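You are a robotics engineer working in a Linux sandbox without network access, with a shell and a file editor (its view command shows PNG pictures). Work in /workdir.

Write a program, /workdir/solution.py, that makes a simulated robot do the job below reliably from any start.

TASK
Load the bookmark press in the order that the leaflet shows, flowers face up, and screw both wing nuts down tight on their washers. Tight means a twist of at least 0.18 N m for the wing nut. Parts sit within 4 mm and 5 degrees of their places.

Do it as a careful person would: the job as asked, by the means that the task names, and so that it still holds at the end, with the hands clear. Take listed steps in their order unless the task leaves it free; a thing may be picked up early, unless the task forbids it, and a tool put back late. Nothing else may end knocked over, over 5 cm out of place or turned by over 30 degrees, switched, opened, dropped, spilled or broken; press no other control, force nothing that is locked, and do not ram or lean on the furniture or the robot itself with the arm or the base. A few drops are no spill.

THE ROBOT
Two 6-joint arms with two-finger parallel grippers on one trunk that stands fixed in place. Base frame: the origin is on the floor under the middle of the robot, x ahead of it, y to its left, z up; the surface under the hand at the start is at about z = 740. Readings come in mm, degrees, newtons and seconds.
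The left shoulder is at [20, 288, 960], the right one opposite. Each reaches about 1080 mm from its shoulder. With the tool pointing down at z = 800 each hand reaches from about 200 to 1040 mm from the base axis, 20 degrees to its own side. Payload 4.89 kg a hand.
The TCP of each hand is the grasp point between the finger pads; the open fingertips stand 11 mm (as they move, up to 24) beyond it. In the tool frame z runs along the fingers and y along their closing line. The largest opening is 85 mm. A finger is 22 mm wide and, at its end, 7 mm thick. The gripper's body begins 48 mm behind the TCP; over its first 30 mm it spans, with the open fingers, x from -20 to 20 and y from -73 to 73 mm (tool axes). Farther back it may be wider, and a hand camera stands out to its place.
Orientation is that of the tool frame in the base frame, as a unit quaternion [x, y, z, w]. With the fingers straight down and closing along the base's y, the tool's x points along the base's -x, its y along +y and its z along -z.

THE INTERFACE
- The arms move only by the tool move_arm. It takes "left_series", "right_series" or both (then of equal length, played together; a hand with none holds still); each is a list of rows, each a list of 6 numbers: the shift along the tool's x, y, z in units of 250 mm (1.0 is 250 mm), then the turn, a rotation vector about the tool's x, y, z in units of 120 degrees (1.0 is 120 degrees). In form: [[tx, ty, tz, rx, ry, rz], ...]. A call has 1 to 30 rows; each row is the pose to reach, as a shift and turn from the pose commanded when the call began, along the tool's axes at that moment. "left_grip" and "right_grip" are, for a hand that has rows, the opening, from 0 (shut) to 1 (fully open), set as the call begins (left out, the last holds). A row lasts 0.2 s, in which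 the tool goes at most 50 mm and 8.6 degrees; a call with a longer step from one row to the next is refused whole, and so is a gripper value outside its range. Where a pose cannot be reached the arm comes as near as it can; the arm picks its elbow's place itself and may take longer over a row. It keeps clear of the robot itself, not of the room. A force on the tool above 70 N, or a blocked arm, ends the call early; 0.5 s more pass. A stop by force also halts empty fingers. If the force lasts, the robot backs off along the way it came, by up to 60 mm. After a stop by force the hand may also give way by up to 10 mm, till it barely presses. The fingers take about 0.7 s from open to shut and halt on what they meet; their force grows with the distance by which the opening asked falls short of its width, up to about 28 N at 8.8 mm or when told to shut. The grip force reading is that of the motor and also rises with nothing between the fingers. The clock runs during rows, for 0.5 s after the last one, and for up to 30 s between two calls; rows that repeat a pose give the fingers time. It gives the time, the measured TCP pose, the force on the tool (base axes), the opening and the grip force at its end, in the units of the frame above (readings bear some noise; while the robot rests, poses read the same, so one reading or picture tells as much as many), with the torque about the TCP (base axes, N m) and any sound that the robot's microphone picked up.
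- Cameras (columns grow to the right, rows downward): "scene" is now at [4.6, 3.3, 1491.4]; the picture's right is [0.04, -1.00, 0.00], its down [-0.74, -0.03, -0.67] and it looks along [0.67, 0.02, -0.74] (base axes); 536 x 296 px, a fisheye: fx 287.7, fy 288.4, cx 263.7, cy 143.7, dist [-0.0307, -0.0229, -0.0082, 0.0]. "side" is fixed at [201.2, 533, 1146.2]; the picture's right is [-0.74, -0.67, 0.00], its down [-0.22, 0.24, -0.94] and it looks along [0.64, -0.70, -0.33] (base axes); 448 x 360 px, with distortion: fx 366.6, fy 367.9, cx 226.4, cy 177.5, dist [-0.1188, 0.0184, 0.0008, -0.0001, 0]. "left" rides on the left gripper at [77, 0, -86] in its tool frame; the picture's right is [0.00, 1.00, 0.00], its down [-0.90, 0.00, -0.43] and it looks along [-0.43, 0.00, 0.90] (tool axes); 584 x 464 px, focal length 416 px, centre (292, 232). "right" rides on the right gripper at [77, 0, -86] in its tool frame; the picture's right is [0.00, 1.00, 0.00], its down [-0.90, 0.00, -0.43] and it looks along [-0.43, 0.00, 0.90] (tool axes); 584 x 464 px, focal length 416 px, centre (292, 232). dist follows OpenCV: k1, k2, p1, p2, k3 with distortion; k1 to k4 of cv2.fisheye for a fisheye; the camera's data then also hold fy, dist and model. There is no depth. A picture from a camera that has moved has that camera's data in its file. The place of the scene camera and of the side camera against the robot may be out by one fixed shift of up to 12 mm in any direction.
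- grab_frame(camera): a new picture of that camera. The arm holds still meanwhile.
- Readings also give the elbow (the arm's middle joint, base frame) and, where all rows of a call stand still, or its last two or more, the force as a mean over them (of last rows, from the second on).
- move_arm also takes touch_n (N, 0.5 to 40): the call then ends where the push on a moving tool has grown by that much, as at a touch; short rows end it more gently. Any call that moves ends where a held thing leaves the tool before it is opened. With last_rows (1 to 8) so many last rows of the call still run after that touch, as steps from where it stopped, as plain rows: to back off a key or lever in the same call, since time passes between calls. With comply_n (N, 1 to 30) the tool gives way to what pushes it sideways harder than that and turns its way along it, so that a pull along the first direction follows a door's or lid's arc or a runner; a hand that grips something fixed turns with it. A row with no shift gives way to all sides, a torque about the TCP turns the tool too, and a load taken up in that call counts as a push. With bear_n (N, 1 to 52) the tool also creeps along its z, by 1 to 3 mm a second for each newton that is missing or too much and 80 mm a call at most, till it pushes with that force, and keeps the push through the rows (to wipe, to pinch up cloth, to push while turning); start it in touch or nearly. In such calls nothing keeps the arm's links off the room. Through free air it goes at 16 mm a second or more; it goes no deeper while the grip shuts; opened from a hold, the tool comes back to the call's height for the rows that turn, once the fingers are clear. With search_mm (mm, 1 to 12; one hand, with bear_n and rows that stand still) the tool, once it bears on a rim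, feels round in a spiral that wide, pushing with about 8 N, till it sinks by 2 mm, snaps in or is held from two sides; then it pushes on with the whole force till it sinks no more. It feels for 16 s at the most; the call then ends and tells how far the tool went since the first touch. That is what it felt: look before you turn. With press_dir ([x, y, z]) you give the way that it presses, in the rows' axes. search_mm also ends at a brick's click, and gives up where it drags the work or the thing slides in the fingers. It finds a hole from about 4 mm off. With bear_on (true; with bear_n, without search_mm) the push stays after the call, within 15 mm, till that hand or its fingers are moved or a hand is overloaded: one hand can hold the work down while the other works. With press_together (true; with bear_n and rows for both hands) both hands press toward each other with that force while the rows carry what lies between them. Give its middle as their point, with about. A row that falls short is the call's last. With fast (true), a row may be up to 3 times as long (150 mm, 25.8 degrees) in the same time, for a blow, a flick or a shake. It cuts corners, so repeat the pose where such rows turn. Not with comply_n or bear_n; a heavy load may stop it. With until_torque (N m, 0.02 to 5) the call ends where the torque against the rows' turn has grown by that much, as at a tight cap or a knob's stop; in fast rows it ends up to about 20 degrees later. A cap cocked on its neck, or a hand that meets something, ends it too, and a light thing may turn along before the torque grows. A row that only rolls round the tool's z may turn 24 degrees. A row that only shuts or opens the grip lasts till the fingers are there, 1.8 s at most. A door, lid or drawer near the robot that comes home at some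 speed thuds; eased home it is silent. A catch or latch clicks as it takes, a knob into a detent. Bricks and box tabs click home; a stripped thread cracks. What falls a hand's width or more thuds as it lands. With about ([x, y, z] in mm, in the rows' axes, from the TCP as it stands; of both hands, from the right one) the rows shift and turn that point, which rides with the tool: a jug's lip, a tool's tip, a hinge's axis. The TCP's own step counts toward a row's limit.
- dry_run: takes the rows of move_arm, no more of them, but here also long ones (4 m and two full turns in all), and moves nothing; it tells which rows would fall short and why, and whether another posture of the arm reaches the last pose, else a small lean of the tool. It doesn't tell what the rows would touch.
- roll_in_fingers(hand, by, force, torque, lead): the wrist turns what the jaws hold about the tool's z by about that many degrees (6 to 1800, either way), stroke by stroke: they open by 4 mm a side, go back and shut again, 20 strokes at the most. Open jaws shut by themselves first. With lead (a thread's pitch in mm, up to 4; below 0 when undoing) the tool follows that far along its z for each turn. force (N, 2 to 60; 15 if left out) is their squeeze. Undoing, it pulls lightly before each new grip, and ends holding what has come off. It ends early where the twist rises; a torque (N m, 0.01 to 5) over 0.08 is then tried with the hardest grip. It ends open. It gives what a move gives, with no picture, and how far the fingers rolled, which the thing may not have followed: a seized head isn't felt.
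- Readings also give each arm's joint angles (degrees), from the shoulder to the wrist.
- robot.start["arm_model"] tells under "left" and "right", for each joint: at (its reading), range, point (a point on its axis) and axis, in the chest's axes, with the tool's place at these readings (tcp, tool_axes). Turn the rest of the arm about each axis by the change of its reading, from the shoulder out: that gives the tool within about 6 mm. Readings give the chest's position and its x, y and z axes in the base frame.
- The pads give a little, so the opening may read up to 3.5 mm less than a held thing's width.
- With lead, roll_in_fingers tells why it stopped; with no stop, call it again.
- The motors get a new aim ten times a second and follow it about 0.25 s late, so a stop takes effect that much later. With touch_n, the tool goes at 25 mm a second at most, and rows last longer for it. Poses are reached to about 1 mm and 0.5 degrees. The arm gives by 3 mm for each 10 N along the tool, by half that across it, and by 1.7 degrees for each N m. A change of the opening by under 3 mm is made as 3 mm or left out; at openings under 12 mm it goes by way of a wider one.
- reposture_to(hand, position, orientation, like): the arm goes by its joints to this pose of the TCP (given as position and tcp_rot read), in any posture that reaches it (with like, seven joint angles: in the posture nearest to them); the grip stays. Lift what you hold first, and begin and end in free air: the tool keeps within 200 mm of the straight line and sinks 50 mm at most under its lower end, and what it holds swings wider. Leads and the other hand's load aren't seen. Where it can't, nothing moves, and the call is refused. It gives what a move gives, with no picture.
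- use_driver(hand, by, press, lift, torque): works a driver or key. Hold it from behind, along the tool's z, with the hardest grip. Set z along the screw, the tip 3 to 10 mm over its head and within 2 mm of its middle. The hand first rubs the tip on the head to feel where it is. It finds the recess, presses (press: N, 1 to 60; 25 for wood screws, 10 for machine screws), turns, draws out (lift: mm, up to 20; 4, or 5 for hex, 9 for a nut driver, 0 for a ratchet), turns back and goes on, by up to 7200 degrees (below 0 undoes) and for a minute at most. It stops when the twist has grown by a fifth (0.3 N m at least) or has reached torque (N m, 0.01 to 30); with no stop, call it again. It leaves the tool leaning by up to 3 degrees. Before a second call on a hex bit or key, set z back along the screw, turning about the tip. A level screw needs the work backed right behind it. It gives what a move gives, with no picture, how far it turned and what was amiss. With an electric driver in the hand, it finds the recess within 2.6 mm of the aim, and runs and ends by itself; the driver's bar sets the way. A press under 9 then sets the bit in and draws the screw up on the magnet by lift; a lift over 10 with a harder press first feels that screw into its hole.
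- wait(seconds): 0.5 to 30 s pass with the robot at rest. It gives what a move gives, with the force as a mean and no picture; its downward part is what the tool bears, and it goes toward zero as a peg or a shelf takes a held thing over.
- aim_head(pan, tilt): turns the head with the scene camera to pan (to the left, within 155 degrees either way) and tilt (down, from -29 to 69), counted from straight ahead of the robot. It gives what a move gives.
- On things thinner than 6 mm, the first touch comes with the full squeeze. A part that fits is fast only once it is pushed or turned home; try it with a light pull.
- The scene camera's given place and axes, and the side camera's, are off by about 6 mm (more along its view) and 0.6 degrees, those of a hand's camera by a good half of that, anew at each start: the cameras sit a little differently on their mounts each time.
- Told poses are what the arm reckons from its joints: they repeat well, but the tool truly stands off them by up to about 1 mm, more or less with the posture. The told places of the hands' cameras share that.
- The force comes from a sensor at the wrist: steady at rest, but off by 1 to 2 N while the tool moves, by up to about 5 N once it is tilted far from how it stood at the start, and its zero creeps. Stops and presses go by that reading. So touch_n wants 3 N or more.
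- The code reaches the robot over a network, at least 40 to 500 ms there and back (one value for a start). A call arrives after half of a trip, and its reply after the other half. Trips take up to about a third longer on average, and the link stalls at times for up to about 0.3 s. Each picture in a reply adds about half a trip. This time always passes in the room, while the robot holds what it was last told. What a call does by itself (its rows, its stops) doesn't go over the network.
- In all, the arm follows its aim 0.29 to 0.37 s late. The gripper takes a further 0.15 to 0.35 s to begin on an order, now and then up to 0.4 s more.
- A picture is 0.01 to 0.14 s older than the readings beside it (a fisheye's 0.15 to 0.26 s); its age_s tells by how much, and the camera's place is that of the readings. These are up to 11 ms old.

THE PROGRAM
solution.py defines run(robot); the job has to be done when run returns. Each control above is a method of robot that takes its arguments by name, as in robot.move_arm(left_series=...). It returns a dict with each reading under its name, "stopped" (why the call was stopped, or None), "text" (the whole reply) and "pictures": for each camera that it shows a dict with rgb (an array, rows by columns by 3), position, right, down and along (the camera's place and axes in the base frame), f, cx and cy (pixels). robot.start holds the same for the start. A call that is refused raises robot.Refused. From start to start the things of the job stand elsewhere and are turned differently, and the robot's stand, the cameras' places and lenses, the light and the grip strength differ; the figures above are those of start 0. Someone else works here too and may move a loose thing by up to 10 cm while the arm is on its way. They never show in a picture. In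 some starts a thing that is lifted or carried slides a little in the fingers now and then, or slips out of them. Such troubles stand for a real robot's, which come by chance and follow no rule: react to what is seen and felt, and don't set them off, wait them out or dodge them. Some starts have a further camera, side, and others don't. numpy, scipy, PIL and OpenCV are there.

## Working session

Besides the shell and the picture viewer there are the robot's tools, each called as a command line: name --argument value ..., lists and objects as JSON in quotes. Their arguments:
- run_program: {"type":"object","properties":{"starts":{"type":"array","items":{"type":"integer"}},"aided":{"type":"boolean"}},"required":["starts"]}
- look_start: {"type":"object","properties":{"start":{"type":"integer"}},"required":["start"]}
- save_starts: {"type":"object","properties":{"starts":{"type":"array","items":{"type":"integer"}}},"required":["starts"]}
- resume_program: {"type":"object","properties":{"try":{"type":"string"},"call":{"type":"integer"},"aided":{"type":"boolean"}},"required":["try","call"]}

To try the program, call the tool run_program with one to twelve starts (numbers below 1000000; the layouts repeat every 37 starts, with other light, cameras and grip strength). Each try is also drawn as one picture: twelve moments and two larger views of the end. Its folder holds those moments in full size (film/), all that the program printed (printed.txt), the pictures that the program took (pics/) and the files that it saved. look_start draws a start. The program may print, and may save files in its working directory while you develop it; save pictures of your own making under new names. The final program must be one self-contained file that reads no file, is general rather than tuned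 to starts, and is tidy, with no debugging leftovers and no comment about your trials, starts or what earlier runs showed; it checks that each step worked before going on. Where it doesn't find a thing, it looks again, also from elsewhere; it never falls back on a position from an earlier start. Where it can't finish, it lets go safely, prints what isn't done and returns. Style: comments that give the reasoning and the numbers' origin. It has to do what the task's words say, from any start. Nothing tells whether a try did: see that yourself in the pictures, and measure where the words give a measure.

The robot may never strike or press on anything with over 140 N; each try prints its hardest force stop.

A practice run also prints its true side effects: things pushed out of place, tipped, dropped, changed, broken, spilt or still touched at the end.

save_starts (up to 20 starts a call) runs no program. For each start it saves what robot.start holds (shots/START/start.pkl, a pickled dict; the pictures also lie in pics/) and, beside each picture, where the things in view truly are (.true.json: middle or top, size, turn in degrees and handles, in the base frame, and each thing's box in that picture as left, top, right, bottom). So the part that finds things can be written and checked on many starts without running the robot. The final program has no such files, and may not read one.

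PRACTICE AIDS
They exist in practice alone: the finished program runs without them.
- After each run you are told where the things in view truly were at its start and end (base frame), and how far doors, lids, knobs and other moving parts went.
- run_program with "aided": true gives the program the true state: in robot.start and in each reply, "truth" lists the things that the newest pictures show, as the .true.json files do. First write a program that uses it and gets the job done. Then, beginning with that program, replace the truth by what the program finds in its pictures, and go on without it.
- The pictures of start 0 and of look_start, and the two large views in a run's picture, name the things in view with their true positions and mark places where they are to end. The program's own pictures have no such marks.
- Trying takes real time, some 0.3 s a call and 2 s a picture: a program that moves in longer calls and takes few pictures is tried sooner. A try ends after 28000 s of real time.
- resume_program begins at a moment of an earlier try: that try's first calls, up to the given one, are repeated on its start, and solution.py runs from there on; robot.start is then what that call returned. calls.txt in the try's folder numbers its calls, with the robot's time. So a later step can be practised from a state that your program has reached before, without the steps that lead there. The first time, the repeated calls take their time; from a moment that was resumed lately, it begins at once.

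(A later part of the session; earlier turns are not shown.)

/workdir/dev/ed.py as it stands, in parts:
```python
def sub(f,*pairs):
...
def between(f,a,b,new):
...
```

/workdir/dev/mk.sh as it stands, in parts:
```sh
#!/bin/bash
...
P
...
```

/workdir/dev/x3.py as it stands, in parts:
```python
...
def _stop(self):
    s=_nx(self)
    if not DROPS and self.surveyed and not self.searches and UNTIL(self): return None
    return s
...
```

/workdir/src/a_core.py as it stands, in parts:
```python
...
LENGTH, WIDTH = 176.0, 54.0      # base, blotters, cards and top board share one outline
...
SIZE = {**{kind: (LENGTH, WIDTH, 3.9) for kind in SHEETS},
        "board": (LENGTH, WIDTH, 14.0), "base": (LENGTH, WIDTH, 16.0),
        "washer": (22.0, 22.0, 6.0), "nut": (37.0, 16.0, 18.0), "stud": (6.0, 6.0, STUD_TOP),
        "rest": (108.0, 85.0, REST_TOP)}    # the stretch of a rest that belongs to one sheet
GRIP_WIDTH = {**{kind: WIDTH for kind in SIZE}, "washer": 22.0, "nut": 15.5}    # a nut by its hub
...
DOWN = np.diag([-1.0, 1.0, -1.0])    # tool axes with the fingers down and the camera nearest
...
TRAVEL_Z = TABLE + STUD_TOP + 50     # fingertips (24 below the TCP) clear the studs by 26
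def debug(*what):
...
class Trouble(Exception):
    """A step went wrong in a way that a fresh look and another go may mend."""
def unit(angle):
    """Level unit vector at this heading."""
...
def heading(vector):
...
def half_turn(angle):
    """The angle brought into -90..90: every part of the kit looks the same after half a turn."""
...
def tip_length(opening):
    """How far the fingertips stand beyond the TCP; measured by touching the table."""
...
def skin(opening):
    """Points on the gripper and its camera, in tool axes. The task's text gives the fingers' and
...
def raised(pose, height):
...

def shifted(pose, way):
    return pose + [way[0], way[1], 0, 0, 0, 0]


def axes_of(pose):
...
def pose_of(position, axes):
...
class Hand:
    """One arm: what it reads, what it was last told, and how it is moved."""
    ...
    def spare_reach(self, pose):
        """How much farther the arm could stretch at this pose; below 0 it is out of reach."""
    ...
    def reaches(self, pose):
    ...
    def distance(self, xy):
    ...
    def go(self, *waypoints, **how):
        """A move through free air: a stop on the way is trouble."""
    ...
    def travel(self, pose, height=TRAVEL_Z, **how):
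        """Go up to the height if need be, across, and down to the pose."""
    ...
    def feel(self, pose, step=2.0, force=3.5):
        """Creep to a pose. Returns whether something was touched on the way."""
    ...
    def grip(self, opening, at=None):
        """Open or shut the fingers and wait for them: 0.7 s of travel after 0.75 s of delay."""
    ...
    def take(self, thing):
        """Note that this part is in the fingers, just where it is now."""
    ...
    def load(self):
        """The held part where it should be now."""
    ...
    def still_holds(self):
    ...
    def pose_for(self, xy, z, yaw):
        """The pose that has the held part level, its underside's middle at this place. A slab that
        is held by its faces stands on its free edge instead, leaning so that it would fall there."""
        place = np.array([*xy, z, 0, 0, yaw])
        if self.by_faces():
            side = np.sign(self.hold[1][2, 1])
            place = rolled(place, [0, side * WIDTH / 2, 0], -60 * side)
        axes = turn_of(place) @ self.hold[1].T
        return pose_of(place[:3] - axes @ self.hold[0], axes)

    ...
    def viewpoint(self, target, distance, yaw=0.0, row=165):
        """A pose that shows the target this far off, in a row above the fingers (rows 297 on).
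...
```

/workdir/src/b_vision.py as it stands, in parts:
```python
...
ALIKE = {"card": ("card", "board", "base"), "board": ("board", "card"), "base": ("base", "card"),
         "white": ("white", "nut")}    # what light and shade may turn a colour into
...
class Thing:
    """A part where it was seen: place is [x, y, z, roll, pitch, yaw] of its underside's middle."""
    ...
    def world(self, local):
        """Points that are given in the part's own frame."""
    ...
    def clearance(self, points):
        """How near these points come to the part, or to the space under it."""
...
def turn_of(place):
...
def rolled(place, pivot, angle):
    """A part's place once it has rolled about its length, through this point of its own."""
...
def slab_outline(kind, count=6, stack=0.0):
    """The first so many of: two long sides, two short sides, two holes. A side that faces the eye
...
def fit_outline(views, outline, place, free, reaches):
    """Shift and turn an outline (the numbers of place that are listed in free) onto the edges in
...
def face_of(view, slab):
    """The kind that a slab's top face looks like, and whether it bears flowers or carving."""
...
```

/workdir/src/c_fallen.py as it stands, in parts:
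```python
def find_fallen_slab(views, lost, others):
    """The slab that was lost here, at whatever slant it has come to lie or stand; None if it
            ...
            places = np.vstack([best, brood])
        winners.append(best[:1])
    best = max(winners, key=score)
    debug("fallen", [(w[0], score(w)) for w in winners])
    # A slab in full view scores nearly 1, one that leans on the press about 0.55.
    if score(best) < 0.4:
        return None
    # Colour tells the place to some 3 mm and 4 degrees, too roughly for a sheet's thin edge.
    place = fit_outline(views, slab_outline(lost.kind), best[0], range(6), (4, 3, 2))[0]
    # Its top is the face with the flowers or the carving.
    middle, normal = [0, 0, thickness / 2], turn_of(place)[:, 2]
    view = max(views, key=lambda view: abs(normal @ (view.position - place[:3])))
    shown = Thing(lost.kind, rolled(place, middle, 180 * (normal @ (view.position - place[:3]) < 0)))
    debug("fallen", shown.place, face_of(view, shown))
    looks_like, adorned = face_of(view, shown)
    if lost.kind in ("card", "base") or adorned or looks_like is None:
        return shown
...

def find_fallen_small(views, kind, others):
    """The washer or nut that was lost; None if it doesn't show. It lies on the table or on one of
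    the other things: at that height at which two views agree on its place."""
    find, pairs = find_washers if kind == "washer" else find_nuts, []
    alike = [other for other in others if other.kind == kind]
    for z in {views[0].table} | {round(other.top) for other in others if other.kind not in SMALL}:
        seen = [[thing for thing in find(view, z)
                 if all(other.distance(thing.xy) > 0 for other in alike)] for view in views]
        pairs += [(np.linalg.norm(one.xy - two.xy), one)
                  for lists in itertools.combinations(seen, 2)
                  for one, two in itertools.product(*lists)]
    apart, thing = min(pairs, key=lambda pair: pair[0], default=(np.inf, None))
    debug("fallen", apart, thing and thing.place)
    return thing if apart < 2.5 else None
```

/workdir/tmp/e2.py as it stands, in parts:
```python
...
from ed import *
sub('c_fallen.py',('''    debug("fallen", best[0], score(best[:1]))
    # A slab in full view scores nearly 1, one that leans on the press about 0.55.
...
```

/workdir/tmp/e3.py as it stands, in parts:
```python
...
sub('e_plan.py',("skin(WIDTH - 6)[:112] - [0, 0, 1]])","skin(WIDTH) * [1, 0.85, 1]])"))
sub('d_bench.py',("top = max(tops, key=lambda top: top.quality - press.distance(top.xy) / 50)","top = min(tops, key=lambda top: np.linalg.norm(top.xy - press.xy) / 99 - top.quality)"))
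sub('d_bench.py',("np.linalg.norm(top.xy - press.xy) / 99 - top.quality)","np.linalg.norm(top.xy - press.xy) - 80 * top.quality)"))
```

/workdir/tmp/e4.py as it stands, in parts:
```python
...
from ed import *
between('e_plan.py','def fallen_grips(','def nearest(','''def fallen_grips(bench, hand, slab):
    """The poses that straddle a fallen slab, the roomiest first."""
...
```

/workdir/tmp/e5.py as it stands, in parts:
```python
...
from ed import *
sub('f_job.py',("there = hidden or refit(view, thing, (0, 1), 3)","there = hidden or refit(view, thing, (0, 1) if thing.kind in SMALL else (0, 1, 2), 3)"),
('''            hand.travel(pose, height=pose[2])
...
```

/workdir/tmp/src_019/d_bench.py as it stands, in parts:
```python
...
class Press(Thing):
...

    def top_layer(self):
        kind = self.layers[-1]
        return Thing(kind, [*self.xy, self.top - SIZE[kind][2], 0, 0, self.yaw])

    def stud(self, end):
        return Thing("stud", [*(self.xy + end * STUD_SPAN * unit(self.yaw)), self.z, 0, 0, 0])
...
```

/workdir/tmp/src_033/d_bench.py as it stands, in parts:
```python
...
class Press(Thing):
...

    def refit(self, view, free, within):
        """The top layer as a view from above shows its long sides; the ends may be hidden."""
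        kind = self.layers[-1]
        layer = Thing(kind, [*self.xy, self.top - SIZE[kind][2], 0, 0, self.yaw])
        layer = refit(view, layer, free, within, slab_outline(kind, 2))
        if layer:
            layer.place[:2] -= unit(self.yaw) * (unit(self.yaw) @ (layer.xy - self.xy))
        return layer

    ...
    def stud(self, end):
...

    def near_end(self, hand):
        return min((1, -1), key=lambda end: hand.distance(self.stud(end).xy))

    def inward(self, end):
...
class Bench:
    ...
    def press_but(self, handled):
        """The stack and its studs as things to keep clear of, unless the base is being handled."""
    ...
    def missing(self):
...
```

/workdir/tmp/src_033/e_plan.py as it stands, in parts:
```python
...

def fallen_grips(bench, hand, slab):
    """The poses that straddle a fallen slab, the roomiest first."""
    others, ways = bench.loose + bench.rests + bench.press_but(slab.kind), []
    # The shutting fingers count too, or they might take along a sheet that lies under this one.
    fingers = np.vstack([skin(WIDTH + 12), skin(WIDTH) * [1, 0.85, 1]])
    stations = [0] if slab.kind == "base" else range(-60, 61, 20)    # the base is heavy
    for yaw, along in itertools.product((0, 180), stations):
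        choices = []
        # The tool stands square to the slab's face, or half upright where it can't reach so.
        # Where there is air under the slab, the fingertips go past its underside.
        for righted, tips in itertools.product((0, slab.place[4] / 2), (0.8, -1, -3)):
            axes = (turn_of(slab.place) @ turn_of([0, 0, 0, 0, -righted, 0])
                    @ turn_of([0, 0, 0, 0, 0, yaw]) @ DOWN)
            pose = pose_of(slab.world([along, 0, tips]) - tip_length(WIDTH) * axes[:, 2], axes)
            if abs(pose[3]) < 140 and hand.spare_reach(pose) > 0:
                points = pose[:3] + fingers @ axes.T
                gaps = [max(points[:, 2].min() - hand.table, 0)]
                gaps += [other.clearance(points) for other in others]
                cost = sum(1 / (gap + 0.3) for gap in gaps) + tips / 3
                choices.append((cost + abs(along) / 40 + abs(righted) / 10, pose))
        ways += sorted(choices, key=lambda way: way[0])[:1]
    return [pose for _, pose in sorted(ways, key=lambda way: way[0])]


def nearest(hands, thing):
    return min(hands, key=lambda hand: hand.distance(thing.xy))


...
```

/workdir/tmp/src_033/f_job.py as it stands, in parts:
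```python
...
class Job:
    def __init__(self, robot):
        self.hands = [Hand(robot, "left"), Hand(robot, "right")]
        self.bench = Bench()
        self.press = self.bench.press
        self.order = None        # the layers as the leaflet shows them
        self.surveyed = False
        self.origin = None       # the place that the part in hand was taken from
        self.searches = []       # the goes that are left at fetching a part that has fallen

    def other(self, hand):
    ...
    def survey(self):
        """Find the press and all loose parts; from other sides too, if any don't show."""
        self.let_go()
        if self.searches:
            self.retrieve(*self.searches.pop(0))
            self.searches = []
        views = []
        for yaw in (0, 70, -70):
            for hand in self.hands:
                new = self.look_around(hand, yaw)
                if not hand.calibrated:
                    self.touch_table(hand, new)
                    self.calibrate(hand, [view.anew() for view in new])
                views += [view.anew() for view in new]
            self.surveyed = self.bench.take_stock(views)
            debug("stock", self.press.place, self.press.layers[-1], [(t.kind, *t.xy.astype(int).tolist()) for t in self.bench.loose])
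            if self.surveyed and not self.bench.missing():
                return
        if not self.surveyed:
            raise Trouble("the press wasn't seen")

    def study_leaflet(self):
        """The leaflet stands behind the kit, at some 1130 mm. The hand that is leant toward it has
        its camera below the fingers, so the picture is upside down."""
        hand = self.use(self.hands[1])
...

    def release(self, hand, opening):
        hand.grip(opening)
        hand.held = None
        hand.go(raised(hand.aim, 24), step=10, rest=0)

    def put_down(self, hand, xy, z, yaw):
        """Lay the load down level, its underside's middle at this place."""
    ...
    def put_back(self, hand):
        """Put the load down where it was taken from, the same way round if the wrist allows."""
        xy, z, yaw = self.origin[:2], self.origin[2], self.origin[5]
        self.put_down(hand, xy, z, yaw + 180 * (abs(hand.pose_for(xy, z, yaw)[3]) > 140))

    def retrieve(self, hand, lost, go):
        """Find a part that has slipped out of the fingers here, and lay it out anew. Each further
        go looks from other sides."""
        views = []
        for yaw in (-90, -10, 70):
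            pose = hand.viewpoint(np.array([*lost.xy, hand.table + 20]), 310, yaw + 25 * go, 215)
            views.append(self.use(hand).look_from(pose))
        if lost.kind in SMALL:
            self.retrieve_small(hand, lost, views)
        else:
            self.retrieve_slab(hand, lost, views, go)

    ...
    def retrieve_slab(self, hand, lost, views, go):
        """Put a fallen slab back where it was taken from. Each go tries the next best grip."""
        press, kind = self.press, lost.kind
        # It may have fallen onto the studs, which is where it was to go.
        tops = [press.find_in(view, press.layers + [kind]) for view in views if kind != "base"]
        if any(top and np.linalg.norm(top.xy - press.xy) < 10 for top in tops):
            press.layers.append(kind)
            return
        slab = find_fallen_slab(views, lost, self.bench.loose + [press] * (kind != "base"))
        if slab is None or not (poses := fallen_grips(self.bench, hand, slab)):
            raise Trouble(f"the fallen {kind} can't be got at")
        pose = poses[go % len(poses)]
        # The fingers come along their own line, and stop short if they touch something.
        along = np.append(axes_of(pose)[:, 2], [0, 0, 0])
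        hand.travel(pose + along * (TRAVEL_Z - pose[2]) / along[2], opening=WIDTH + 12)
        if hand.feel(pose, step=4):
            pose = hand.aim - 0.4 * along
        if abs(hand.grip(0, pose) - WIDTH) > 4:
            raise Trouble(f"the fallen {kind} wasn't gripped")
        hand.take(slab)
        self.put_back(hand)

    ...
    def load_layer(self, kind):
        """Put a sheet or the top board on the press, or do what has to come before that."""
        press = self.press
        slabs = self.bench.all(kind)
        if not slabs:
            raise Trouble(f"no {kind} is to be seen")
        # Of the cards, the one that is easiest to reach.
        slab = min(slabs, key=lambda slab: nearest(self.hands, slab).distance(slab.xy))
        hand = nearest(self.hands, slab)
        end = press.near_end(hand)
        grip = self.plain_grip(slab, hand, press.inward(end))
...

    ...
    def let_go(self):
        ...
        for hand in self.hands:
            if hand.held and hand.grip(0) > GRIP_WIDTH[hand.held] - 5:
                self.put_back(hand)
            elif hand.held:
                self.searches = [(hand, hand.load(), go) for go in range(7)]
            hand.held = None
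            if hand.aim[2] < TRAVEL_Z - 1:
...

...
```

```bash
cd /workdir; python - <<'E'
import sys; sys.path.insert(0,'dev')
from ed import *
between('e_plan.py','def fallen_grips','def nearest(','''def edge_stands(slab, along):
    """How to straddle a slab that lies more or less flat, this far along it. A stand is the place
    of the fingertips' middle, the width between the pads, the slab as it will sit, and a cost."""
    # The tool stands square to the slab's face, or half upright where it can't reach so.
    # Where there is air under the slab, the fingertips go past its underside.
    for righted, tips in itertools.product((0, slab.place[4] / 2), (0.8, -1, -3)):
        turn = turn_of(slab.place) @ turn_of([0, 0, 0, 0, -righted, 0])
        yield slab.world([along, 0, tips]), turn, WIDTH, slab, tips / 3 + abs(righted) / 10


def face_stands(slab, along):
    """How to pinch a slab that stands or leans, over its upper edge. Where the tool can't lean as
    the slab does, the pads set the slab upright."""
    thickness, up = SIZE[slab.kind][2], np.sign(np.sin(np.radians(slab.place[3])))
    slant = half_turn(90 - slab.place[3])
    for righted, depth in itertools.product((0, slant / 2, slant), (8, 14, 20)):
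        if depth * abs(np.sin(np.radians(righted))) < 5:
            tips = [along, up * (WIDTH / 2 - depth), thickness / 2]
            seat = Thing(slab.kind, rolled(slab.place, tips, righted))
            turn = turn_of(seat.place - [0, 0, 0, 90 * up, 0, 0])
            yield slab.world(tips), turn, thickness, seat, 2 - depth / 10 + abs(righted) / 15


def fallen_grips(bench, hand, slab):
    """The ways to take a fallen slab, the roomiest first: the tool's pose, the width between the
    pads, and the slab as it will sit in them."""
    others, ways = bench.loose + bench.rests + bench.press_but(slab.kind), []
    stations = [0] if slab.kind == "base" else range(-60, 61, 20)    # the base is heavy
    level = np.cos(np.radians(slab.place[3]))    # by the edges up to 37 degrees, by the faces from 26
    kinds = [edge_stands] * bool(level > 0.8) + [face_stands] * bool(abs(level) < 0.9)
    for yaw, along, stands in itertools.product((0, 180), stations, kinds):
        choices = []
        for tips, turn, width, seat, cost in stands(slab, along):
            axes = turn @ turn_of([0, 0, 0, 0, 0, yaw]) @ DOWN
            pose = pose_of(tips - tip_length(width) * axes[:, 2], axes)
            if abs(pose[3]) < 140 and hand.spare_reach(pose) > 0:
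                # The shutting fingers count too, or they might take along what lies under the slab.
                fingers = np.vstack([skin(width + 13), skin(width) * [1, 0.85, 1]])
                points = pose[:3] + fingers @ axes.T
                gaps = [max(points[:, 2].min() - hand.table, 0)]
                gaps += [other.clearance(points) for other in others]
                cost += sum(1 / (gap + 0.3) for gap in gaps) + abs(along) / 40
                choices.append((cost, pose, width, seat))
        ways += sorted(choices, key=lambda way: way[0])[:1]
    debug("ways", [(round(w[0], 1), w[1], w[2]) for w in sorted(ways, key=lambda way: way[0])[:4]])
    return [way[1:] for way in sorted(ways, key=lambda way: way[0])]


''')
sub('d_bench.py',
("""        kind = self.layers[-1]
        layer = Thing(kind, [*self.xy, self.top - SIZE[kind][2], 0, 0, self.yaw])
        layer = refit(view, layer, free, within, slab_outline(kind, 2))
""","""        layer = refit(view, self.top_layer(), free, within, slab_outline(self.layers[-1], 2))
"""),
("""    def refit(self, view, free, within):""","""    def top_layer(self):
        kind = self.layers[-1]
        return Thing(kind, [*self.xy, self.top - SIZE[kind][2], 0, 0, self.yaw])

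    def refit(self, view, free, within):"""),
("""    def near_end(self, hand):
        return min((1, -1), key=lambda end: hand.distance(self.stud(end).xy))
""","""    def near_end(self, hand, slab):
        \"\"\"The end that this hand best brings a slab in over: the one that is on its way.\"\"\"
        studs = {end: self.stud(end).xy for end in (1, -1)}
        return min(studs, key=lambda end: hand.distance(studs[end])
                   + np.linalg.norm(slab.xy - studs[end]))
"""))
sub('f_job.py',
("press.near_end(hand)","press.near_end(hand, slab)"),
("""        self.searches = []       # the goes that are left at fetching a part that has fallen
""","""        self.lost = None         # the hand that a part has slipped out of, and the part just then
        self.goes = 0            # how often it has been sought
"""),
("""        if self.searches:
            self.retrieve(*self.searches.pop(0))
            self.searches = []
""","""        self.goes += 1
        # Every sixth go, what was lost is sought all over the table instead of where it fell.
        if self.lost and self.goes % 6:
            self.retrieve(*self.lost, self.goes - 1)
            self.lost = None
"""),
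("""            if self.surveyed and not self.bench.missing():
                return
        if not self.surveyed:
            raise Trouble("the press wasn't seen")
""","""            if self.surveyed and not self.bench.missing():
                break
        if not self.surveyed:
            raise Trouble("the press wasn't seen")
        if self.lost and self.lost[1].kind in self.bench.missing():    # it may be in the way
            raise Trouble(f"the fallen {self.lost[1].kind} hasn't turned up")
        self.lost = None
"""),
("""    def release(self, hand, opening):
        hand.grip(opening)
        hand.held = None
        hand.go(raised(hand.aim, 24), step=10, rest=0)
""","""    def release(self, hand, opening):
        hand.grip(opening)
        hand.held = None
        hand.go(backed(hand.aim, 24), step=10, rest=0)
"""),
("""        \"\"\"Put the load down where it was taken from, the same way round if the wrist allows.\"\"\"
        xy, z, yaw = self.origin[:2], self.origin[2], self.origin[5]
        self.put_down(hand, xy, z, yaw + 180 * (abs(hand.pose_for(xy, z, yaw)[3]) > 140))
""","""        \"\"\"Put the load down where it was taken from, the same way round if the arm allows.\"\"\"
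        xy, z, yaw = self.origin[:2], self.origin[2], self.origin[5]

        def hindrance(yaw):
            pose = hand.pose_for(xy, z, yaw)
            return abs(pose[3]) > 140, not hand.reaches(pose)

        self.put_down(hand, xy, z, min((yaw, yaw + 180), key=hindrance))
"""),
("""        for yaw in (-90, -10, 70):
            pose = hand.viewpoint(np.array([*lost.xy, hand.table + 20]), 310, yaw + 25 * go, 215)
""","""        for yaw in np.array([-90, -10, 70]) + (0, 25, -20, 45)[go % 4]:
            pose = hand.viewpoint(np.array([*lost.xy, hand.table + 20]), 310, yaw, 215)
"""),
("""        slab = find_fallen_slab(views, lost, self.bench.loose + [press] * (kind != "base"))
        if slab is None or not (poses := fallen_grips(self.bench, hand, slab)):
            raise Trouble(f"the fallen {kind} can't be got at")
        pose = poses[go % len(poses)]
        # The fingers come along their own line, and stop short if they touch something.
        along = np.append(axes_of(pose)[:, 2], [0, 0, 0])
        hand.travel(pose + along * (TRAVEL_Z - pose[2]) / along[2], opening=WIDTH + 12)
        if hand.feel(pose, step=4):
            pose = hand.aim - 0.4 * along
        if abs(hand.grip(0, pose) - WIDTH) > 4:
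            raise Trouble(f"the fallen {kind} wasn't gripped")
        hand.take(slab)
""","""        others = self.bench.loose + [press.top_layer()] * (kind != "base")
        slab = find_fallen_slab(views, lost, others)
        if slab is None or not (ways := fallen_grips(self.bench, hand, slab)):
            raise Trouble(f"the fallen {kind} can't be got at")
        pose, width, seat = ways[go % len(ways)]
        # The fingers come along their own line, and stop short if they touch something.
        hand.travel(backed(pose, max(TRAVEL_Z - pose[2], 50)), opening=width + 13)
        if hand.feel(pose, step=4):
            pose = backed(hand.aim, 0.4)
        if not max(width - 4, width / 2) < hand.grip(0, pose) < width + 4:
            raise Trouble(f"the fallen {kind} wasn't gripped")
        hand.take(seat)
"""),
("""            if hand.held and hand.grip(0) > GRIP_WIDTH[hand.held] - 5:
                self.put_back(hand)
            elif hand.held:
                self.searches = [(hand, hand.load(), go) for go in range(7)]
""","""            if hand.held and hand.still_holds():
                self.put_back(hand)
            elif hand.held:
                self.lost, self.goes = (hand, hand.load()), 0
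"""))
sub('a_core.py',
("""def shifted(pose, way):""","""def backed(pose, height):
    \"\"\"The pose, raised along the fingers' own line.\"\"\"
    tool = axes_of(pose)[:, 2]
    return pose + [*(tool * height / tool[2]), 0, 0, 0]


def shifted(pose, way):"""))
E
sed -i 's/not self.searches/not self.lost/' dev/x3.py; grep -n "searches" src/*.py dev/*.py; python dev/final.py
cat > tmp/x.py <<'E'

DROPS=[]
_nx=Job.next_step
def _stop(self):
    s=_nx(self)
    if self.surveyed and len(self.press.layers)>N0: return None
    return s
Job.next_step=_stop
N0=5
E
grep -n "STEP 242\|STEP 243" runs/033_start147/log.txt runs/033_start144/log.txt; dev/mk.sh tmp/x.py 033_start147 242
```

```text
2021 lines; long: [302, 557, 984, 1317]
used once: ['run'] []
unused in touch_table ['self']
unused in calibrate ['self']
unused in check_hold ['self']
unused in release ['self']
unused in lower ['self']
unused in turn_nut ['self']
undefined: set()
runs/033_start147/log.txt:572:   >> STEP 242 look over the table
runs/033_start144/log.txt:593:   >> STEP 243 look over the table
```

resume_program --try "033_start147" --call 242

```text
start 147: the program ran to its end; ended at 575 s after 66 calls; force stops 0; side effects: none; picture: runs/034_start147/film.png
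truly, at the start (base frame, mm): press base middle [798.0, -190.0, 781.0], turned -120.0 degrees; white blotter middle [828.0, 22.0, 751.0], turned -89.0 degrees; cover card middle [913.0, 21.0, 751.0], turned -91.0 degrees; pink blotter middle [668.0, -507.0, 751.0], turned -79.0 degrees; cover card middle [751.0, -490.0, 751.0], turned -77.0 degrees; blue blotter middle [834.0, -472.0, 751.0], turned -77.0 degrees; cover card middle [917.0, -454.0, 751.0], turned -79.0 degrees; green blotter middle [658.0, 22.0, 751.0], turned -91.0 degrees; cover card middle [743.0, 22.0, 751.0], turned -89.0 degrees; top board middle [915.0, -224.0, 747.0], turned -90.0 degrees; thick washer middle [647.0, -172.0, 743.0], turned 173.0 degrees; thick washer middle [669.0, -327.0, 743.0], turned 56.0 degrees; wing nut middle [684.0, -124.0, 749.0], turned 172.0 degrees; wing nut middle [656.0, -236.0, 749.0], turned -48.0 degrees; batten rest middle [797.0, -480.0, 744.0], turned -78.0 degrees; viola seed tin middle [758.0, -700.0, 748.0], turned -82.0 degrees
truly, at the end (base frame, mm): press base middle [720.0, -182.0, 781.0], turned -69.0 degrees; white blotter middle [720.0, -182.0, 758.0], turned -69.0 degrees; cover card middle [913.0, 21.0, 751.0], turned -91.0 degrees; pink blotter middle [720.0, -181.0, 766.0], turned -69.0 degrees; cover card middle [720.0, -182.0, 762.0], turned -69.0 degrees; blue blotter middle [720.0, -183.0, 774.0], turned -69.0 degrees; cover card middle [918.0, -454.0, 751.0], turned -80.0 degrees; green blotter middle [658.0, 22.0, 751.0], turned -91.0 degrees; cover card middle [719.0, -183.0, 770.0], turned -68.0 degrees; top board middle [915.0, -224.0, 747.0], turned -90.0 degrees; thick washer middle [647.0, -172.0, 743.0], turned 173.0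 degrees; thick washer middle [669.0, -327.0, 743.0], turned 56.0 degrees; wing nut middle [630.0, -266.0, 749.0], turned 172.0 degrees; wing nut middle [656.0, -236.0, 749.0], turned -48.0 degrees; batten rest middle [797.0, -480.0, 744.0], turned -78.0 degrees; viola seed tin middle [758.0, -700.0, 748.0], turned -82.0 degrees
Not done: put on card, put on green, put on card, put on board, put on a washer, put on a wing nut, tighten it, put on a washer, put on a wing nut, tighten it
end blue {1: [], -1: []}
```

```bash
cd /workdir; grep -v "refit\|>> view\|grab_frame" runs/034_start147/log.txt | sed -n 8,62p | cut -c1-250; grep stock runs/034_start147/log.txt; ls runs/034_start147/film; dev/mk.sh <(sed 's/N0=5/N0=6/' tmp/x.py) 033_start144 243; sed 's/N0=5/N0=6/' tmp/x.py > tmp/x6.py; dev/mk.sh tmp/x6.py 033_start144 243
```

```text
#4 travel<retrieve<survey move_arm {'right_series': '6 rows to [44.2, 10.1, -87.8, 0.0, -0.0, 12.9]', 'right_grip': 1.0}
   t=447.7 p=[676.9 -15.  958.9 -89.8   0.1  -0.1] F=[0.1, -1.0, -0.6] T=[0.15, 0.02, -0.01] gap=85.2 
#6 travel<retrieve<survey move_arm {'right_series': '13 rows to [-37.1, -44.2, -0.0, 0.0, 0.0, -80.0]', 'right_grip': 1.0}
   t=451.2 p=[632.9 -52.3 958.6 -10.    0.2  -0. ] F=[0.4, -0.3, -0.6] T=[0.05, 0.08, 0.0] gap=85.2 
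#8 travel<retrieve<survey move_arm {'right_series': '14 rows to [-37.1, -44.2, -0.0, -0.0, 0.1, -80.0]', 'right_grip': 1.0}
   t=454.9 p=[ 661.6 -102.1  958.5   69.9   -0.2    0. ] F=[0.0, 0.1, -0.3] T=[-0.01, 0.01, 0.0] gap=85.2 
   >> fallen [(array([ 731.72, -120.73,  761.79,  -50.89,   -0.53,  -68.77]), array([0.71])), (array([ 732.03, -115.23,  801.93,   54.15,   -2.71,  -69.34]), array([0.34])), (array([ 731.7 , -120.87,  761.76,  -50.98,   -0.27,  -68.82]), array([0.71]
   >> fallen [ 731.83 -121.34  761.9   -54.59   -0.11  -68.86] ('blue', True)
   >> ways [(1.9, array([694.92, -71.23, 788.14, -68.82,  33.07,  12.68]), 3.9), (1.9, array([694.92, -71.23, 788.14, 111.18,  33.07,  12.68]), 3.9), (3.2, array([ 716.22, -127.29,  801.34,  -68.84,   16.55,    6.28]), 3.9), (3.2, array([ 716.22, -12
#10 travel<retrieve_slab<retrieve move_arm {'right_series': '24 rows to [-1.7, 23.8, 87.8, -15.8, -42.7, 133.3]', 'right_grip': 0.2}
   t=464.5 p=[640.1 -92.6 870.7 -68.9  32.9  12.8] F=[-1.1, 0.0, -0.2] T=[0.01, -0.17, -0.05] gap=16.4 
#11 feel<retrieve_slab<retrieve move_arm {'right_series': '28 rows to [0.0, 0.1, 101.6, -0.0, -0.0, -0.0]', 'touch_n': 3.5}
   t=470.9 p=[695.  -71.3 787.9 -68.8  32.9  12.8] F=[-1.6, -0.3, -0.4] T=[0.06, -0.25, -0.03] gap=16.4 
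#12 grip<retrieve_slab<retrieve move_arm {'right_series': '6 rows to [0.0, 0.0, -0.1, -0.0, -0.0, -0.0]', 'right_grip': 0.0}
   t=473.4 p=[695.  -71.3 788.  -68.6  33.   12.9] F=[-1.2, 0.2, 0.5] T=[-0.01, -0.27, -0.01] gap=4.0 
#13 reach<carry<put_down move_arm {'right_series': '2 rows to [-0.0, 12.2, -17.2, 0.0, 0.0, 0.0]'}
   t=474.6 p=[694.7 -71.3 809.3 -68.9  32.9  12.8] F=[-1.1, -0.2, -1.1] T=[0.07, -0.21, -0.03] gap=4.0 
#14 reach<carry<put_down move_arm {'right_series': '2 rows to [-7.9, -0.1, -0.0, 0.1, -0.1, 0.1]'}
   t=475.7 p=[697.6 -79.  809.2 -68.9  32.9  12.8] F=[-1.6, 0.4, -1.1] T=[0.0, -0.27, -0.1] gap=4.0 
#15 reach<carry<put_down move_arm {'right_series': '2 rows to [0.1, 6.4, -8.9, 0.0, -0.1, -0.0]'}
   t=476.9 p=[697.6 -78.9 820.6 -69.   33.2  12.2] F=[-1.1, -0.3, -1.0] T=[0.08, -0.22, -0.03] gap=4.0 
#16 reach<carry<put_down move_arm {'right_series': '2 rows to [-7.9, -0.1, 0.1, 0.1, 0.0, 0.2]'}
   t=478.0 p=[700.8 -86.  820.3 -69.1  32.9  12.4] F=[-1.5, 0.3, -0.7] T=[-0.01, -0.22, -0.08] gap=4.0 
#17 reach<carry<put_down move_arm {'right_series': '2 rows to [-0.0, 10.7, -15.3, -0.0, 0.0, -0.0]'}
   t=479.1 p=[700.1 -85.7 839.2 -69.1  32.9  12.4] F=[-1.2, -0.5, -1.0] T=[0.1, -0.22, -0.01] gap=4.0 
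#18 reach<carry<put_down move_arm {'right_series': '8 rows to [-150.7, -1.7, -0.9, 2.3, -1.7, 2.9]'}
   t=481.5 p=[ 752.  -227.4  838.6  -72.6   31.2    9.8] F=[-1.1, 0.0, -1.0] T=[0.04, -0.21, -0.04] gap=4.0 
#19 reach<carry<put_down move_arm {'right_series': '2 rows to [-0.0, 2.2, -3.3, -0.0, 0.0, -0.0]'}
   t=482.6 p=[ 751.8 -227.4  842.7  -72.6   31.2    9.8] F=[-1.0, -0.4, -1.2] T=[0.09, -0.2, -0.01] gap=4.0 
#20 reach<carry<put_down move_arm {'right_series': '9 rows to [-198.0, 7.9, 4.5, 2.8, -2.4, 3.8]'}
   t=485.1 p=[ 819.7 -414.3  842.8  -77.1   29.5    6.9] F=[-1.3, 0.5, -0.7] T=[-0.02, -0.21, -0.07] gap=4.0 
#21 feel<put_down<put_back move_arm {'right_series': '17 rows to [0.1, -21.1, 36.8, 0.1, 0.0, -0.0]', 'touch_n': 3.5}
   t=489.3 p=[ 820.2 -413.4  800.4  -77.1   29.5    6.9] F=[-1.1, -0.4, -0.5] T=[0.08, -0.18, 0.01] gap=4.0 
#22 grip<release<put_down move_arm {'right_series': '6 rows to [0.0, 0.0, 0.0, 0.0, 0.0, 0.0]', 'right_grip': 0.19}
   t=491.7 p=[ 820.2 -413.4  800.4  -77.1   29.5    6.9] F=[-0.9, -0.3, -0.2] T=[0.05, -0.16, 0.0] gap=16.0 
#23 release<put_down<put_back move_arm {'right_series': '4 rows to [0.0, -0.0, -27.7, 0.0, 0.0, 0.0]'}
   t=493.2 p=[ 806.6 -416.5  824.3  -77.1   29.5    6.9] F=[-0.8, 0.0, -1.2] T=[0.03, -0.2, -0.03] gap=16.0 
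#24 travel<park<use move_arm {'right_series': '18 rows to [-11.3, -140.6, -308.0, 25.5, 20.2, -75.2]'}
   t=497.5 p=[ 540.2 -490.4 1020.5    0.2   -0.2   -0.2] F=[0.1, -0.5, -0.9] T=[0.08, 0.03, 0.0] gap=16.0 
#25 travel<look_around<survey move_arm {'left_series': '12 rows to [-150.6, -320.0, 1.7, 0.0, 0.1, -0.0]', 'left_grip': 1.0}
   t=500.6 p=[ 689.1  -90.2 1018.3   -0.     0.3    0. ] F=[0.1, 0.0, 0.2] T=[-0.02, 0.04, 0.0] gap=85.2 
#27 travel<look_around<survey move_arm {'left_series': '7 rows to [-144.9, 38.4, 18.1, 8.1, -13.7, -0.0]', 'left_grip': 1.0}
   t=502.9 p=[ 834.3  -51.6 1001.2    0.1   13.9   -8.3] F=[0.6, -0.2, -0.2] T=[-0.04, 0.09, 0.01] gap=85.2 
#29 travel<look_around<survey move_arm {'left_series': '8 rows to [-52.6, 184.6, -29.5, -6.9, 10.0, 0.1]', 'left_grip': 1.0}
   t=505.4 p=[ 881.5  136.  1016.5    0.2    3.8   -1.1] F=[0.3, -0.2, 0.1] T=[-0.01, 0.06, -0.01] gap=85.2 
#31 travel<look_around<survey move_arm {'left_series': '8 rows to [191.0, -6.1, -15.0, -1.2, 3.8, 0.1]', 'left_grip': 1.0}
   t=507.9 p=[ 690.2  130.6 1017.9   -0.1    0.3    0.1] F=[1.0, -0.7, 0.3] T=[0.07, 0.16, 0.01] gap=85.2 
#33 travel<park<use move_arm {'left_series': '6 rows to [150.2, 99.8, -2.0, 0.0, 0.1, -0.0]'}
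   t=509.9 p=[ 539.6  229.9 1019.5   -0.2    0.     0.1] F=[1.2, -0.7, 0.0] T=[0.1, 0.18, -0.01] gap=85.2 
#34 travel<look_around<survey move_arm {'right_series': '12 rows to [-150.4, 320.0, 1.1, -0.1, -0.1, 0.1]', 'right_grip': 1.0}
   t=513.0 p=[ 690.  -169.7 1018.9    0.1   -0.1    0.1] F=[-0.2, -0.8, -0.3] T=[0.11, -0.02, 0.0] gap=85.2 
#36 travel<look_around<survey move_arm {'right_series': '8 rows to [-191.4, -5.5, 2.7, -1.1, -3.9, 0.0]', 'right_grip': 1.0}
   t=515.5 p=[ 881.1 -175.3 1016.6   -0.     3.8    1.1] F=[-0.5, -0.2, 0.0] T=[0.03, -0.07, 0.01] gap=85.2 
#38 travel<look_around<survey move_arm {'right_series': '10 rows to [-19.0, -254.6, -6.2, 1.1, 3.8, 0.0]', 'right_grip': 1.0}
   t=518.4 p=[ 900.2 -430.  1018.9    0.2    0.1    0.1] F=[-0.2, -0.1, -0.4] T=[0.03, -0.02, 0.0] gap=85.2 
   >> stock [ 718.53 -181.77  739.8     0.      0.    111.52] card [('blue', 847, -464), ('green', 658, 22), ('card', 917, -454), ('card', 913, 21), ('board', 914, -223), ('washer', 646, -172), ('washer', 667, -327), ('nut', 630, -266), ('nut', 656, -235)]
00_0s.png
01_26s.png
02_57s.png
03_82s.png
04_129s.png
05_163s.png
06_193s.png
07_245s.png
08_306s.png
09_380s.png
10_473s.png
11_575s.png
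```

resume_program --try "033_start144" --call 243

```text
start 144: the program ran to its end; ended at 612 s after 73 calls; force stops 0; side effects: none; picture: runs/035_start144/film.png
truly, at the start (base frame, mm): press base middle [831.0, -112.0, 781.0], turned -86.0 degrees; white blotter middle [843.0, 105.0, 751.0], turned -89.0 degrees; cover card middle [928.0, 105.0, 751.0], turned -91.0 degrees; pink blotter middle [663.0, -371.0, 751.0], turned -81.0 degrees; cover card middle [747.0, -357.0, 751.0], turned -79.0 degrees; blue blotter middle [831.0, -343.0, 751.0], turned -79.0 degrees; cover card middle [915.0, -328.0, 751.0], turned -81.0 degrees; green blotter middle [673.0, 105.0, 751.0], turned -91.0 degrees; cover card middle [758.0, 105.0, 751.0], turned -89.0 degrees; top board middle [933.0, -130.0, 747.0], turned -90.0 degrees; thick washer middle [918.0, -12.0, 743.0], turned 51.0 degrees; thick washer middle [680.0, -23.0, 743.0], turned 137.0 degrees; wing nut middle [680.0, -182.0, 749.0], turned -4.0 degrees; wing nut middle [721.0, -112.0, 749.0], turned -54.0 degrees; batten rest middle [794.0, -349.0, 744.0], turned -80.0 degrees; batten rest middle [806.0, 105.0, 744.0], turned -90.0 degrees
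truly, at the end (base frame, mm): press base middle [797.0, -99.0, 781.0], turned -90.0 degrees; white blotter middle [796.0, -99.0, 758.0], turned -90.0 degrees; cover card middle [928.0, 105.0, 751.0], turned -91.0 degrees; pink blotter middle [797.0, -99.0, 766.0], turned -90.0 degrees; cover card middle [798.0, -99.0, 762.0], turned -90.0 degrees; blue blotter middle [797.0, -99.0, 774.0], turned -90.0 degrees; cover card middle [797.0, -99.0, 778.0], turned 90.0 degrees; green blotter middle [673.0, 105.0, 751.0], turned -91.0 degrees; cover card middle [797.0, -98.0, 770.0], turned -90.0 degrees; top board middle [933.0, -130.0, 747.0], turned -90.0 degrees; thick washer middle [918.0, -12.0, 743.0], turned 51.0 degrees; thick washer middle [680.0, -23.0, 743.0], turned 137.0 degrees; wing nut middle [680.0, -182.0, 749.0], turned -4.0 degrees; wing nut middle [702.0, -113.0, 749.0], turned -54.0 degrees; viola seed tin middle [758.0, -600.0, 748.0], turned -82.0 degrees; batten rest middle [794.0, -349.0, 744.0], turned -80.0 degrees
Not done: put on green, put on card, put on board, put on a washer, put on a wing nut, tighten it, put on a washer, put on a wing nut, tighten it
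end card {1: [], -1: []}
```

```bash
cd /workdir; grep "stock\|ways\|fallen" runs/035_start144/log.txt | cut -c1-260; python - <<'E'
import sys; sys.path.insert(0,'dev')
from ed import *
between('c_fallen.py',"    place = fit_outline(views, slab_outline(lost.kind), best[0]","def find_fallen_small",'''    return Thing(lost.kind, fit_outline(views, slab_outline(lost.kind), best[0], range(6),
                                        (4, 3, 2))[0])


def right_way_up(views, slab, press):
    """The slab, with that face as its top which bears the flowers or the carving. Where that can't
    be told, it is the face that looks up, or away from the press that it has rolled off."""
    faces = [slab, Thing(slab.kind, rolled(slab.place, [0, 0, SIZE[slab.kind][2] / 2], 180))]

    def facing(face, way):
        return turn_of(face.place)[:, 2] @ way

    face, view = max(itertools.product(faces, views),
                     key=lambda pair: facing(pair[0], pair[1].position - slab.place[:3]))
    looks_like, adorned = face_of(view, face)
    debug("fallen", face.place, looks_like, adorned)
    if slab.kind not in ("card", "base") and (adorned or looks_like in ALIKE.get(slab.kind, [slab.kind])):
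        return face if adorned else faces[face is faces[0]]
    return max(faces, key=lambda face: facing(face, [*unit(heading(slab.xy - press.xy)), 6]))


''')
sub('f_job.py',("""        if slab is None or not (ways := fallen_grips(self.bench, hand, slab)):
            raise Trouble(f"the fallen {kind} can't be got at")
""","""        if slab is None:
            raise Trouble(f"the fallen {kind} doesn't show")
        ways = fallen_grips(self.bench, hand, right_way_up(views, slab, press))
        if not ways:
            raise Trouble(f"the fallen {kind} can't be got at")
"""))
sub('a_core.py',("""        \"\"\"The pose that has the held part level, its underside's middle at this place. A slab that
        is held by its faces stands on its free edge instead, leaning so that it would fall there.\"\"\"
""","""        \"\"\"The pose that has the held part level, its underside's middle at this place. A slab that
        is held by its faces stands on its free edge instead, leaning so as to fall there.\"\"\"
"""),
("""            place = rolled(place, [0, side * WIDTH / 2, 0], -60 * side)
""","""            place = rolled(place, [0, side * WIDTH / 2, 0], -60 * side)
            place[:2] -= 12 * side * unit(yaw + 90)    # the edge slides on that far as it falls
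"""))
E
cat > dev/x5.py <<'E'

# drop the slab over the studs: OFFS = list of (across, along) offsets; LAYERS = how many drops per layer
_settle=Hand.settle
def settle(self,pose,within=0.3):
    names=[f.function for f in inspect.stack()[1:3]]
    press=JOB[0].press
    if names[0]=='thread_slab' and OFFS and DONE.count(len(press.layers))<PER:
        DONE.append(len(press.layers)); a,l=OFFS.pop(0)
        self.go(shifted(pose,a*unit(half_turn(press.yaw+90))+l*unit(press.yaw)))
        debug('DROP',self.held,a,l); print('DROP',self.held,a,l)
        self.grip(self.gap+8)
        raise Trouble('the load left the tool (test)')
    return _settle(self,pose,within)
Hand.settle=settle
DONE=[]
_nx=Job.next_step
def _stop(self):
    s=_nx(self)
    if self.surveyed and (len(self.press.layers)==10 or not OFFS and len(self.press.layers)>DONE[-1]): return None
    return s
Job.next_step=_stop
E
grep STEP runs/033_start143/log.txt | head -20
```

```text
   >> fallen [(array([ 774.35, -101.82,  808.44,   41.13,   -0.11,  -89.77]), array([0.37])), (array([793.16, -99.35, 803.64,  87.08,   0.4 , -89.67]), array([0.69])), (array([789.24, -99.55, 803.79, -92.9 ,   0.49, -89.61]), array([0.69]))]
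   >> fallen [793.26 -99.51 802.36  90.45   0.15 -89.73] ('card', False)
   >> ways [(0.2, array([791.07, -99.61, 833.3 , -89.73,   0.45,   0.16]), 3.9), (0.2, array([791.07, -99.61, 833.3 ,  90.27,   0.45,   0.16]), 3.9), (0.7, array([ 791.16, -119.61,  833.25,  -89.73,    0.45,    0.16]), 3.9), (0.7, array([ 791.16, -119.61,  833
   >> stock [797.05 -98.89 740.1    0.     0.   -89.81] blue [('green', 672, 104), ('card', 915, -328), ('card', 928, 104), ('board', 932, -130), ('washer', 917, -12), ('washer', 679, -22), ('nut', 680, -181), ('nut', 701, -113)]
   >> STEP 0 look over the table
   >> STEP 50 read the leaflet
   >> STEP 53 bring the press within both hands' reach
   >> STEP 71 put on layer 1 (white)
   >> STEP 103 put on layer 2 (card)
   >> STEP 137 put on layer 3 (pink)
   >> STEP 170 put on layer 4 (card)
   >> STEP 194 put on layer 5 (blue)
   >> STEP 224 put on layer 6 (card)
   >> STEP 259 put on layer 7 (green)
   >> STEP 287 put on layer 8 (card)
   >> STEP 315 put on layer 9 (board)
   >> STEP 324 put on layer 9 (board)
   >> STEP 361 put on a washer
   >> STEP 393 put on a washer
   >> STEP 417 put on a wing nut
   >> STEP 445 tighten a wing nut
   >> STEP 510 put on a wing nut
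   >> STEP 546 tighten a wing nut
   >> STEP 611 None
```

```bash
cd /workdir; sed -i 's/place\[:2\] -= 12 \* side \* unit(yaw + 90)    # the edge slides on that far as it falls/place[:2] -= 6 * side * unit(yaw + 90)    # as it falls, the edge slides on by 0 to 15/' src/a_core.py; (cat dev/x5.py; echo "PER=2; OFFS=[(6,0),(-8,0),(-6,2),(20,0),(-25,0),(5,-3),(32,0),(-34,0),(-7,0),(12,4),(7,0),(-12,0)]") > tmp/x.py; dev/mk.sh tmp/x.py 033_start143 170
```

```text
(no output)
```

resume_program --try "033_start143" --call 170

```text
start 143: the program ran to its end; ended at 1228 s after 356 calls; force stops 0; side effects: none; picture: runs/036_start143/film.png
truly, at the start (base frame, mm): press base middle [848.0, -149.0, 781.0], turned -83.0 degrees; white blotter middle [822.0, 87.0, 751.0], turned -89.0 degrees; cover card middle [907.0, 87.0, 751.0], turned -91.0 degrees; pink blotter middle [668.0, -401.0, 751.0], turned -96.0 degrees; cover card middle [753.0, -408.0, 751.0], turned -94.0 degrees; blue blotter middle [837.0, -415.0, 751.0], turned -94.0 degrees; cover card middle [922.0, -422.0, 751.0], turned -96.0 degrees; green blotter middle [652.0, 86.0, 751.0], turned -91.0 degrees; cover card middle [737.0, 87.0, 751.0], turned -89.0 degrees; top board middle [942.0, -131.0, 747.0], turned -89.0 degrees; thick washer middle [758.0, -50.0, 743.0], turned 81.0 degrees; thick washer middle [777.0, -145.0, 743.0], turned -76.0 degrees; wing nut middle [758.0, -253.0, 749.0], turned 13.0 degrees; wing nut middle [646.0, -65.0, 749.0], turned -101.0 degrees; batten rest middle [784.0, 87.0, 744.0], turned -90.0 degrees; batten rest middle [800.0, -412.0, 744.0], turned -95.0 degrees
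truly, at the end (base frame, mm): press base middle [733.0, -165.0, 781.0], turned -102.0 degrees; white blotter middle [733.0, -165.0, 758.0], turned -103.0 degrees; cover card middle [907.0, 87.0, 751.0], turned -91.0 degrees; pink blotter middle [734.0, -164.0, 766.0], turned -102.0 degrees; cover card middle [734.0, -164.0, 762.0], turned -103.0 degrees; blue blotter middle [837.0, -415.0, 751.0], turned -94.0 degrees; cover card middle [922.0, -422.0, 751.0], turned -96.0 degrees; green blotter middle [652.0, 87.0, 751.0], turned -91.0 degrees; cover card middle [691.0, -156.0, 758.0], turned -102.0 degrees; top board middle [942.0, -131.0, 747.0], turned -89.0 degrees; thick washer middle [758.0, -50.0, 743.0], turned 81.0 degrees; thick washer middle [777.0, -145.0, 743.0], turned -76.0 degrees; wing nut middle [771.0, -258.0, 749.0], turned 49.0 degrees; wing nut middle [646.0, -65.0, 749.0], turned -101.0 degrees; viola seed tin middle [758.0, -600.0, 748.0], turned -82.0 degrees; batten rest middle [800.0, -412.0, 744.0], turned -95.0 degrees
DROP card 6 0
While trying to put on layer 4 (card): the load left the tool (test)
While trying to look over the table: the fallen card wasn't gripped
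While trying to look over the table: the fallen card wasn't gripped
While trying to look over the table: the fallen card wasn't gripped
While trying to look over the table: the fallen card wasn't gripped
While trying to look over the table: the fallen card wasn't gripped
While trying to look over the table: the fallen card hasn't turned up
While trying to look over the table: the fallen card wasn't gripped
While trying to look over the table: the fallen card wasn't gripped
While trying to look over the table: the fallen card wasn't gripped
While trying to look over the table: the fallen card wasn't gripped
While trying to look over the table: the fallen card wasn't gripped
While trying to look over the table: the press wasn't seen
While trying to look over the table: the fallen card wasn't gripped
While trying to look over the table: the fallen card wasn't gripped
While trying to look over the table: the fallen card doesn't show
DROP card -8 0
While trying to put on layer 4 (card): the load left the tool (test)
While trying to look over the table: the fallen card wasn't gripped
While trying to look over the table: the fallen card can't be got at
While trying to look over the table: the fallen card can't be got at
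Not done: put on card, put on blue, put on card, put on green, put on card, put on board, put on a washer, put on a wing nut, tighten it, put on a washer, put on a wing nut, tighten it
end pink {1: [], -1: []}
```

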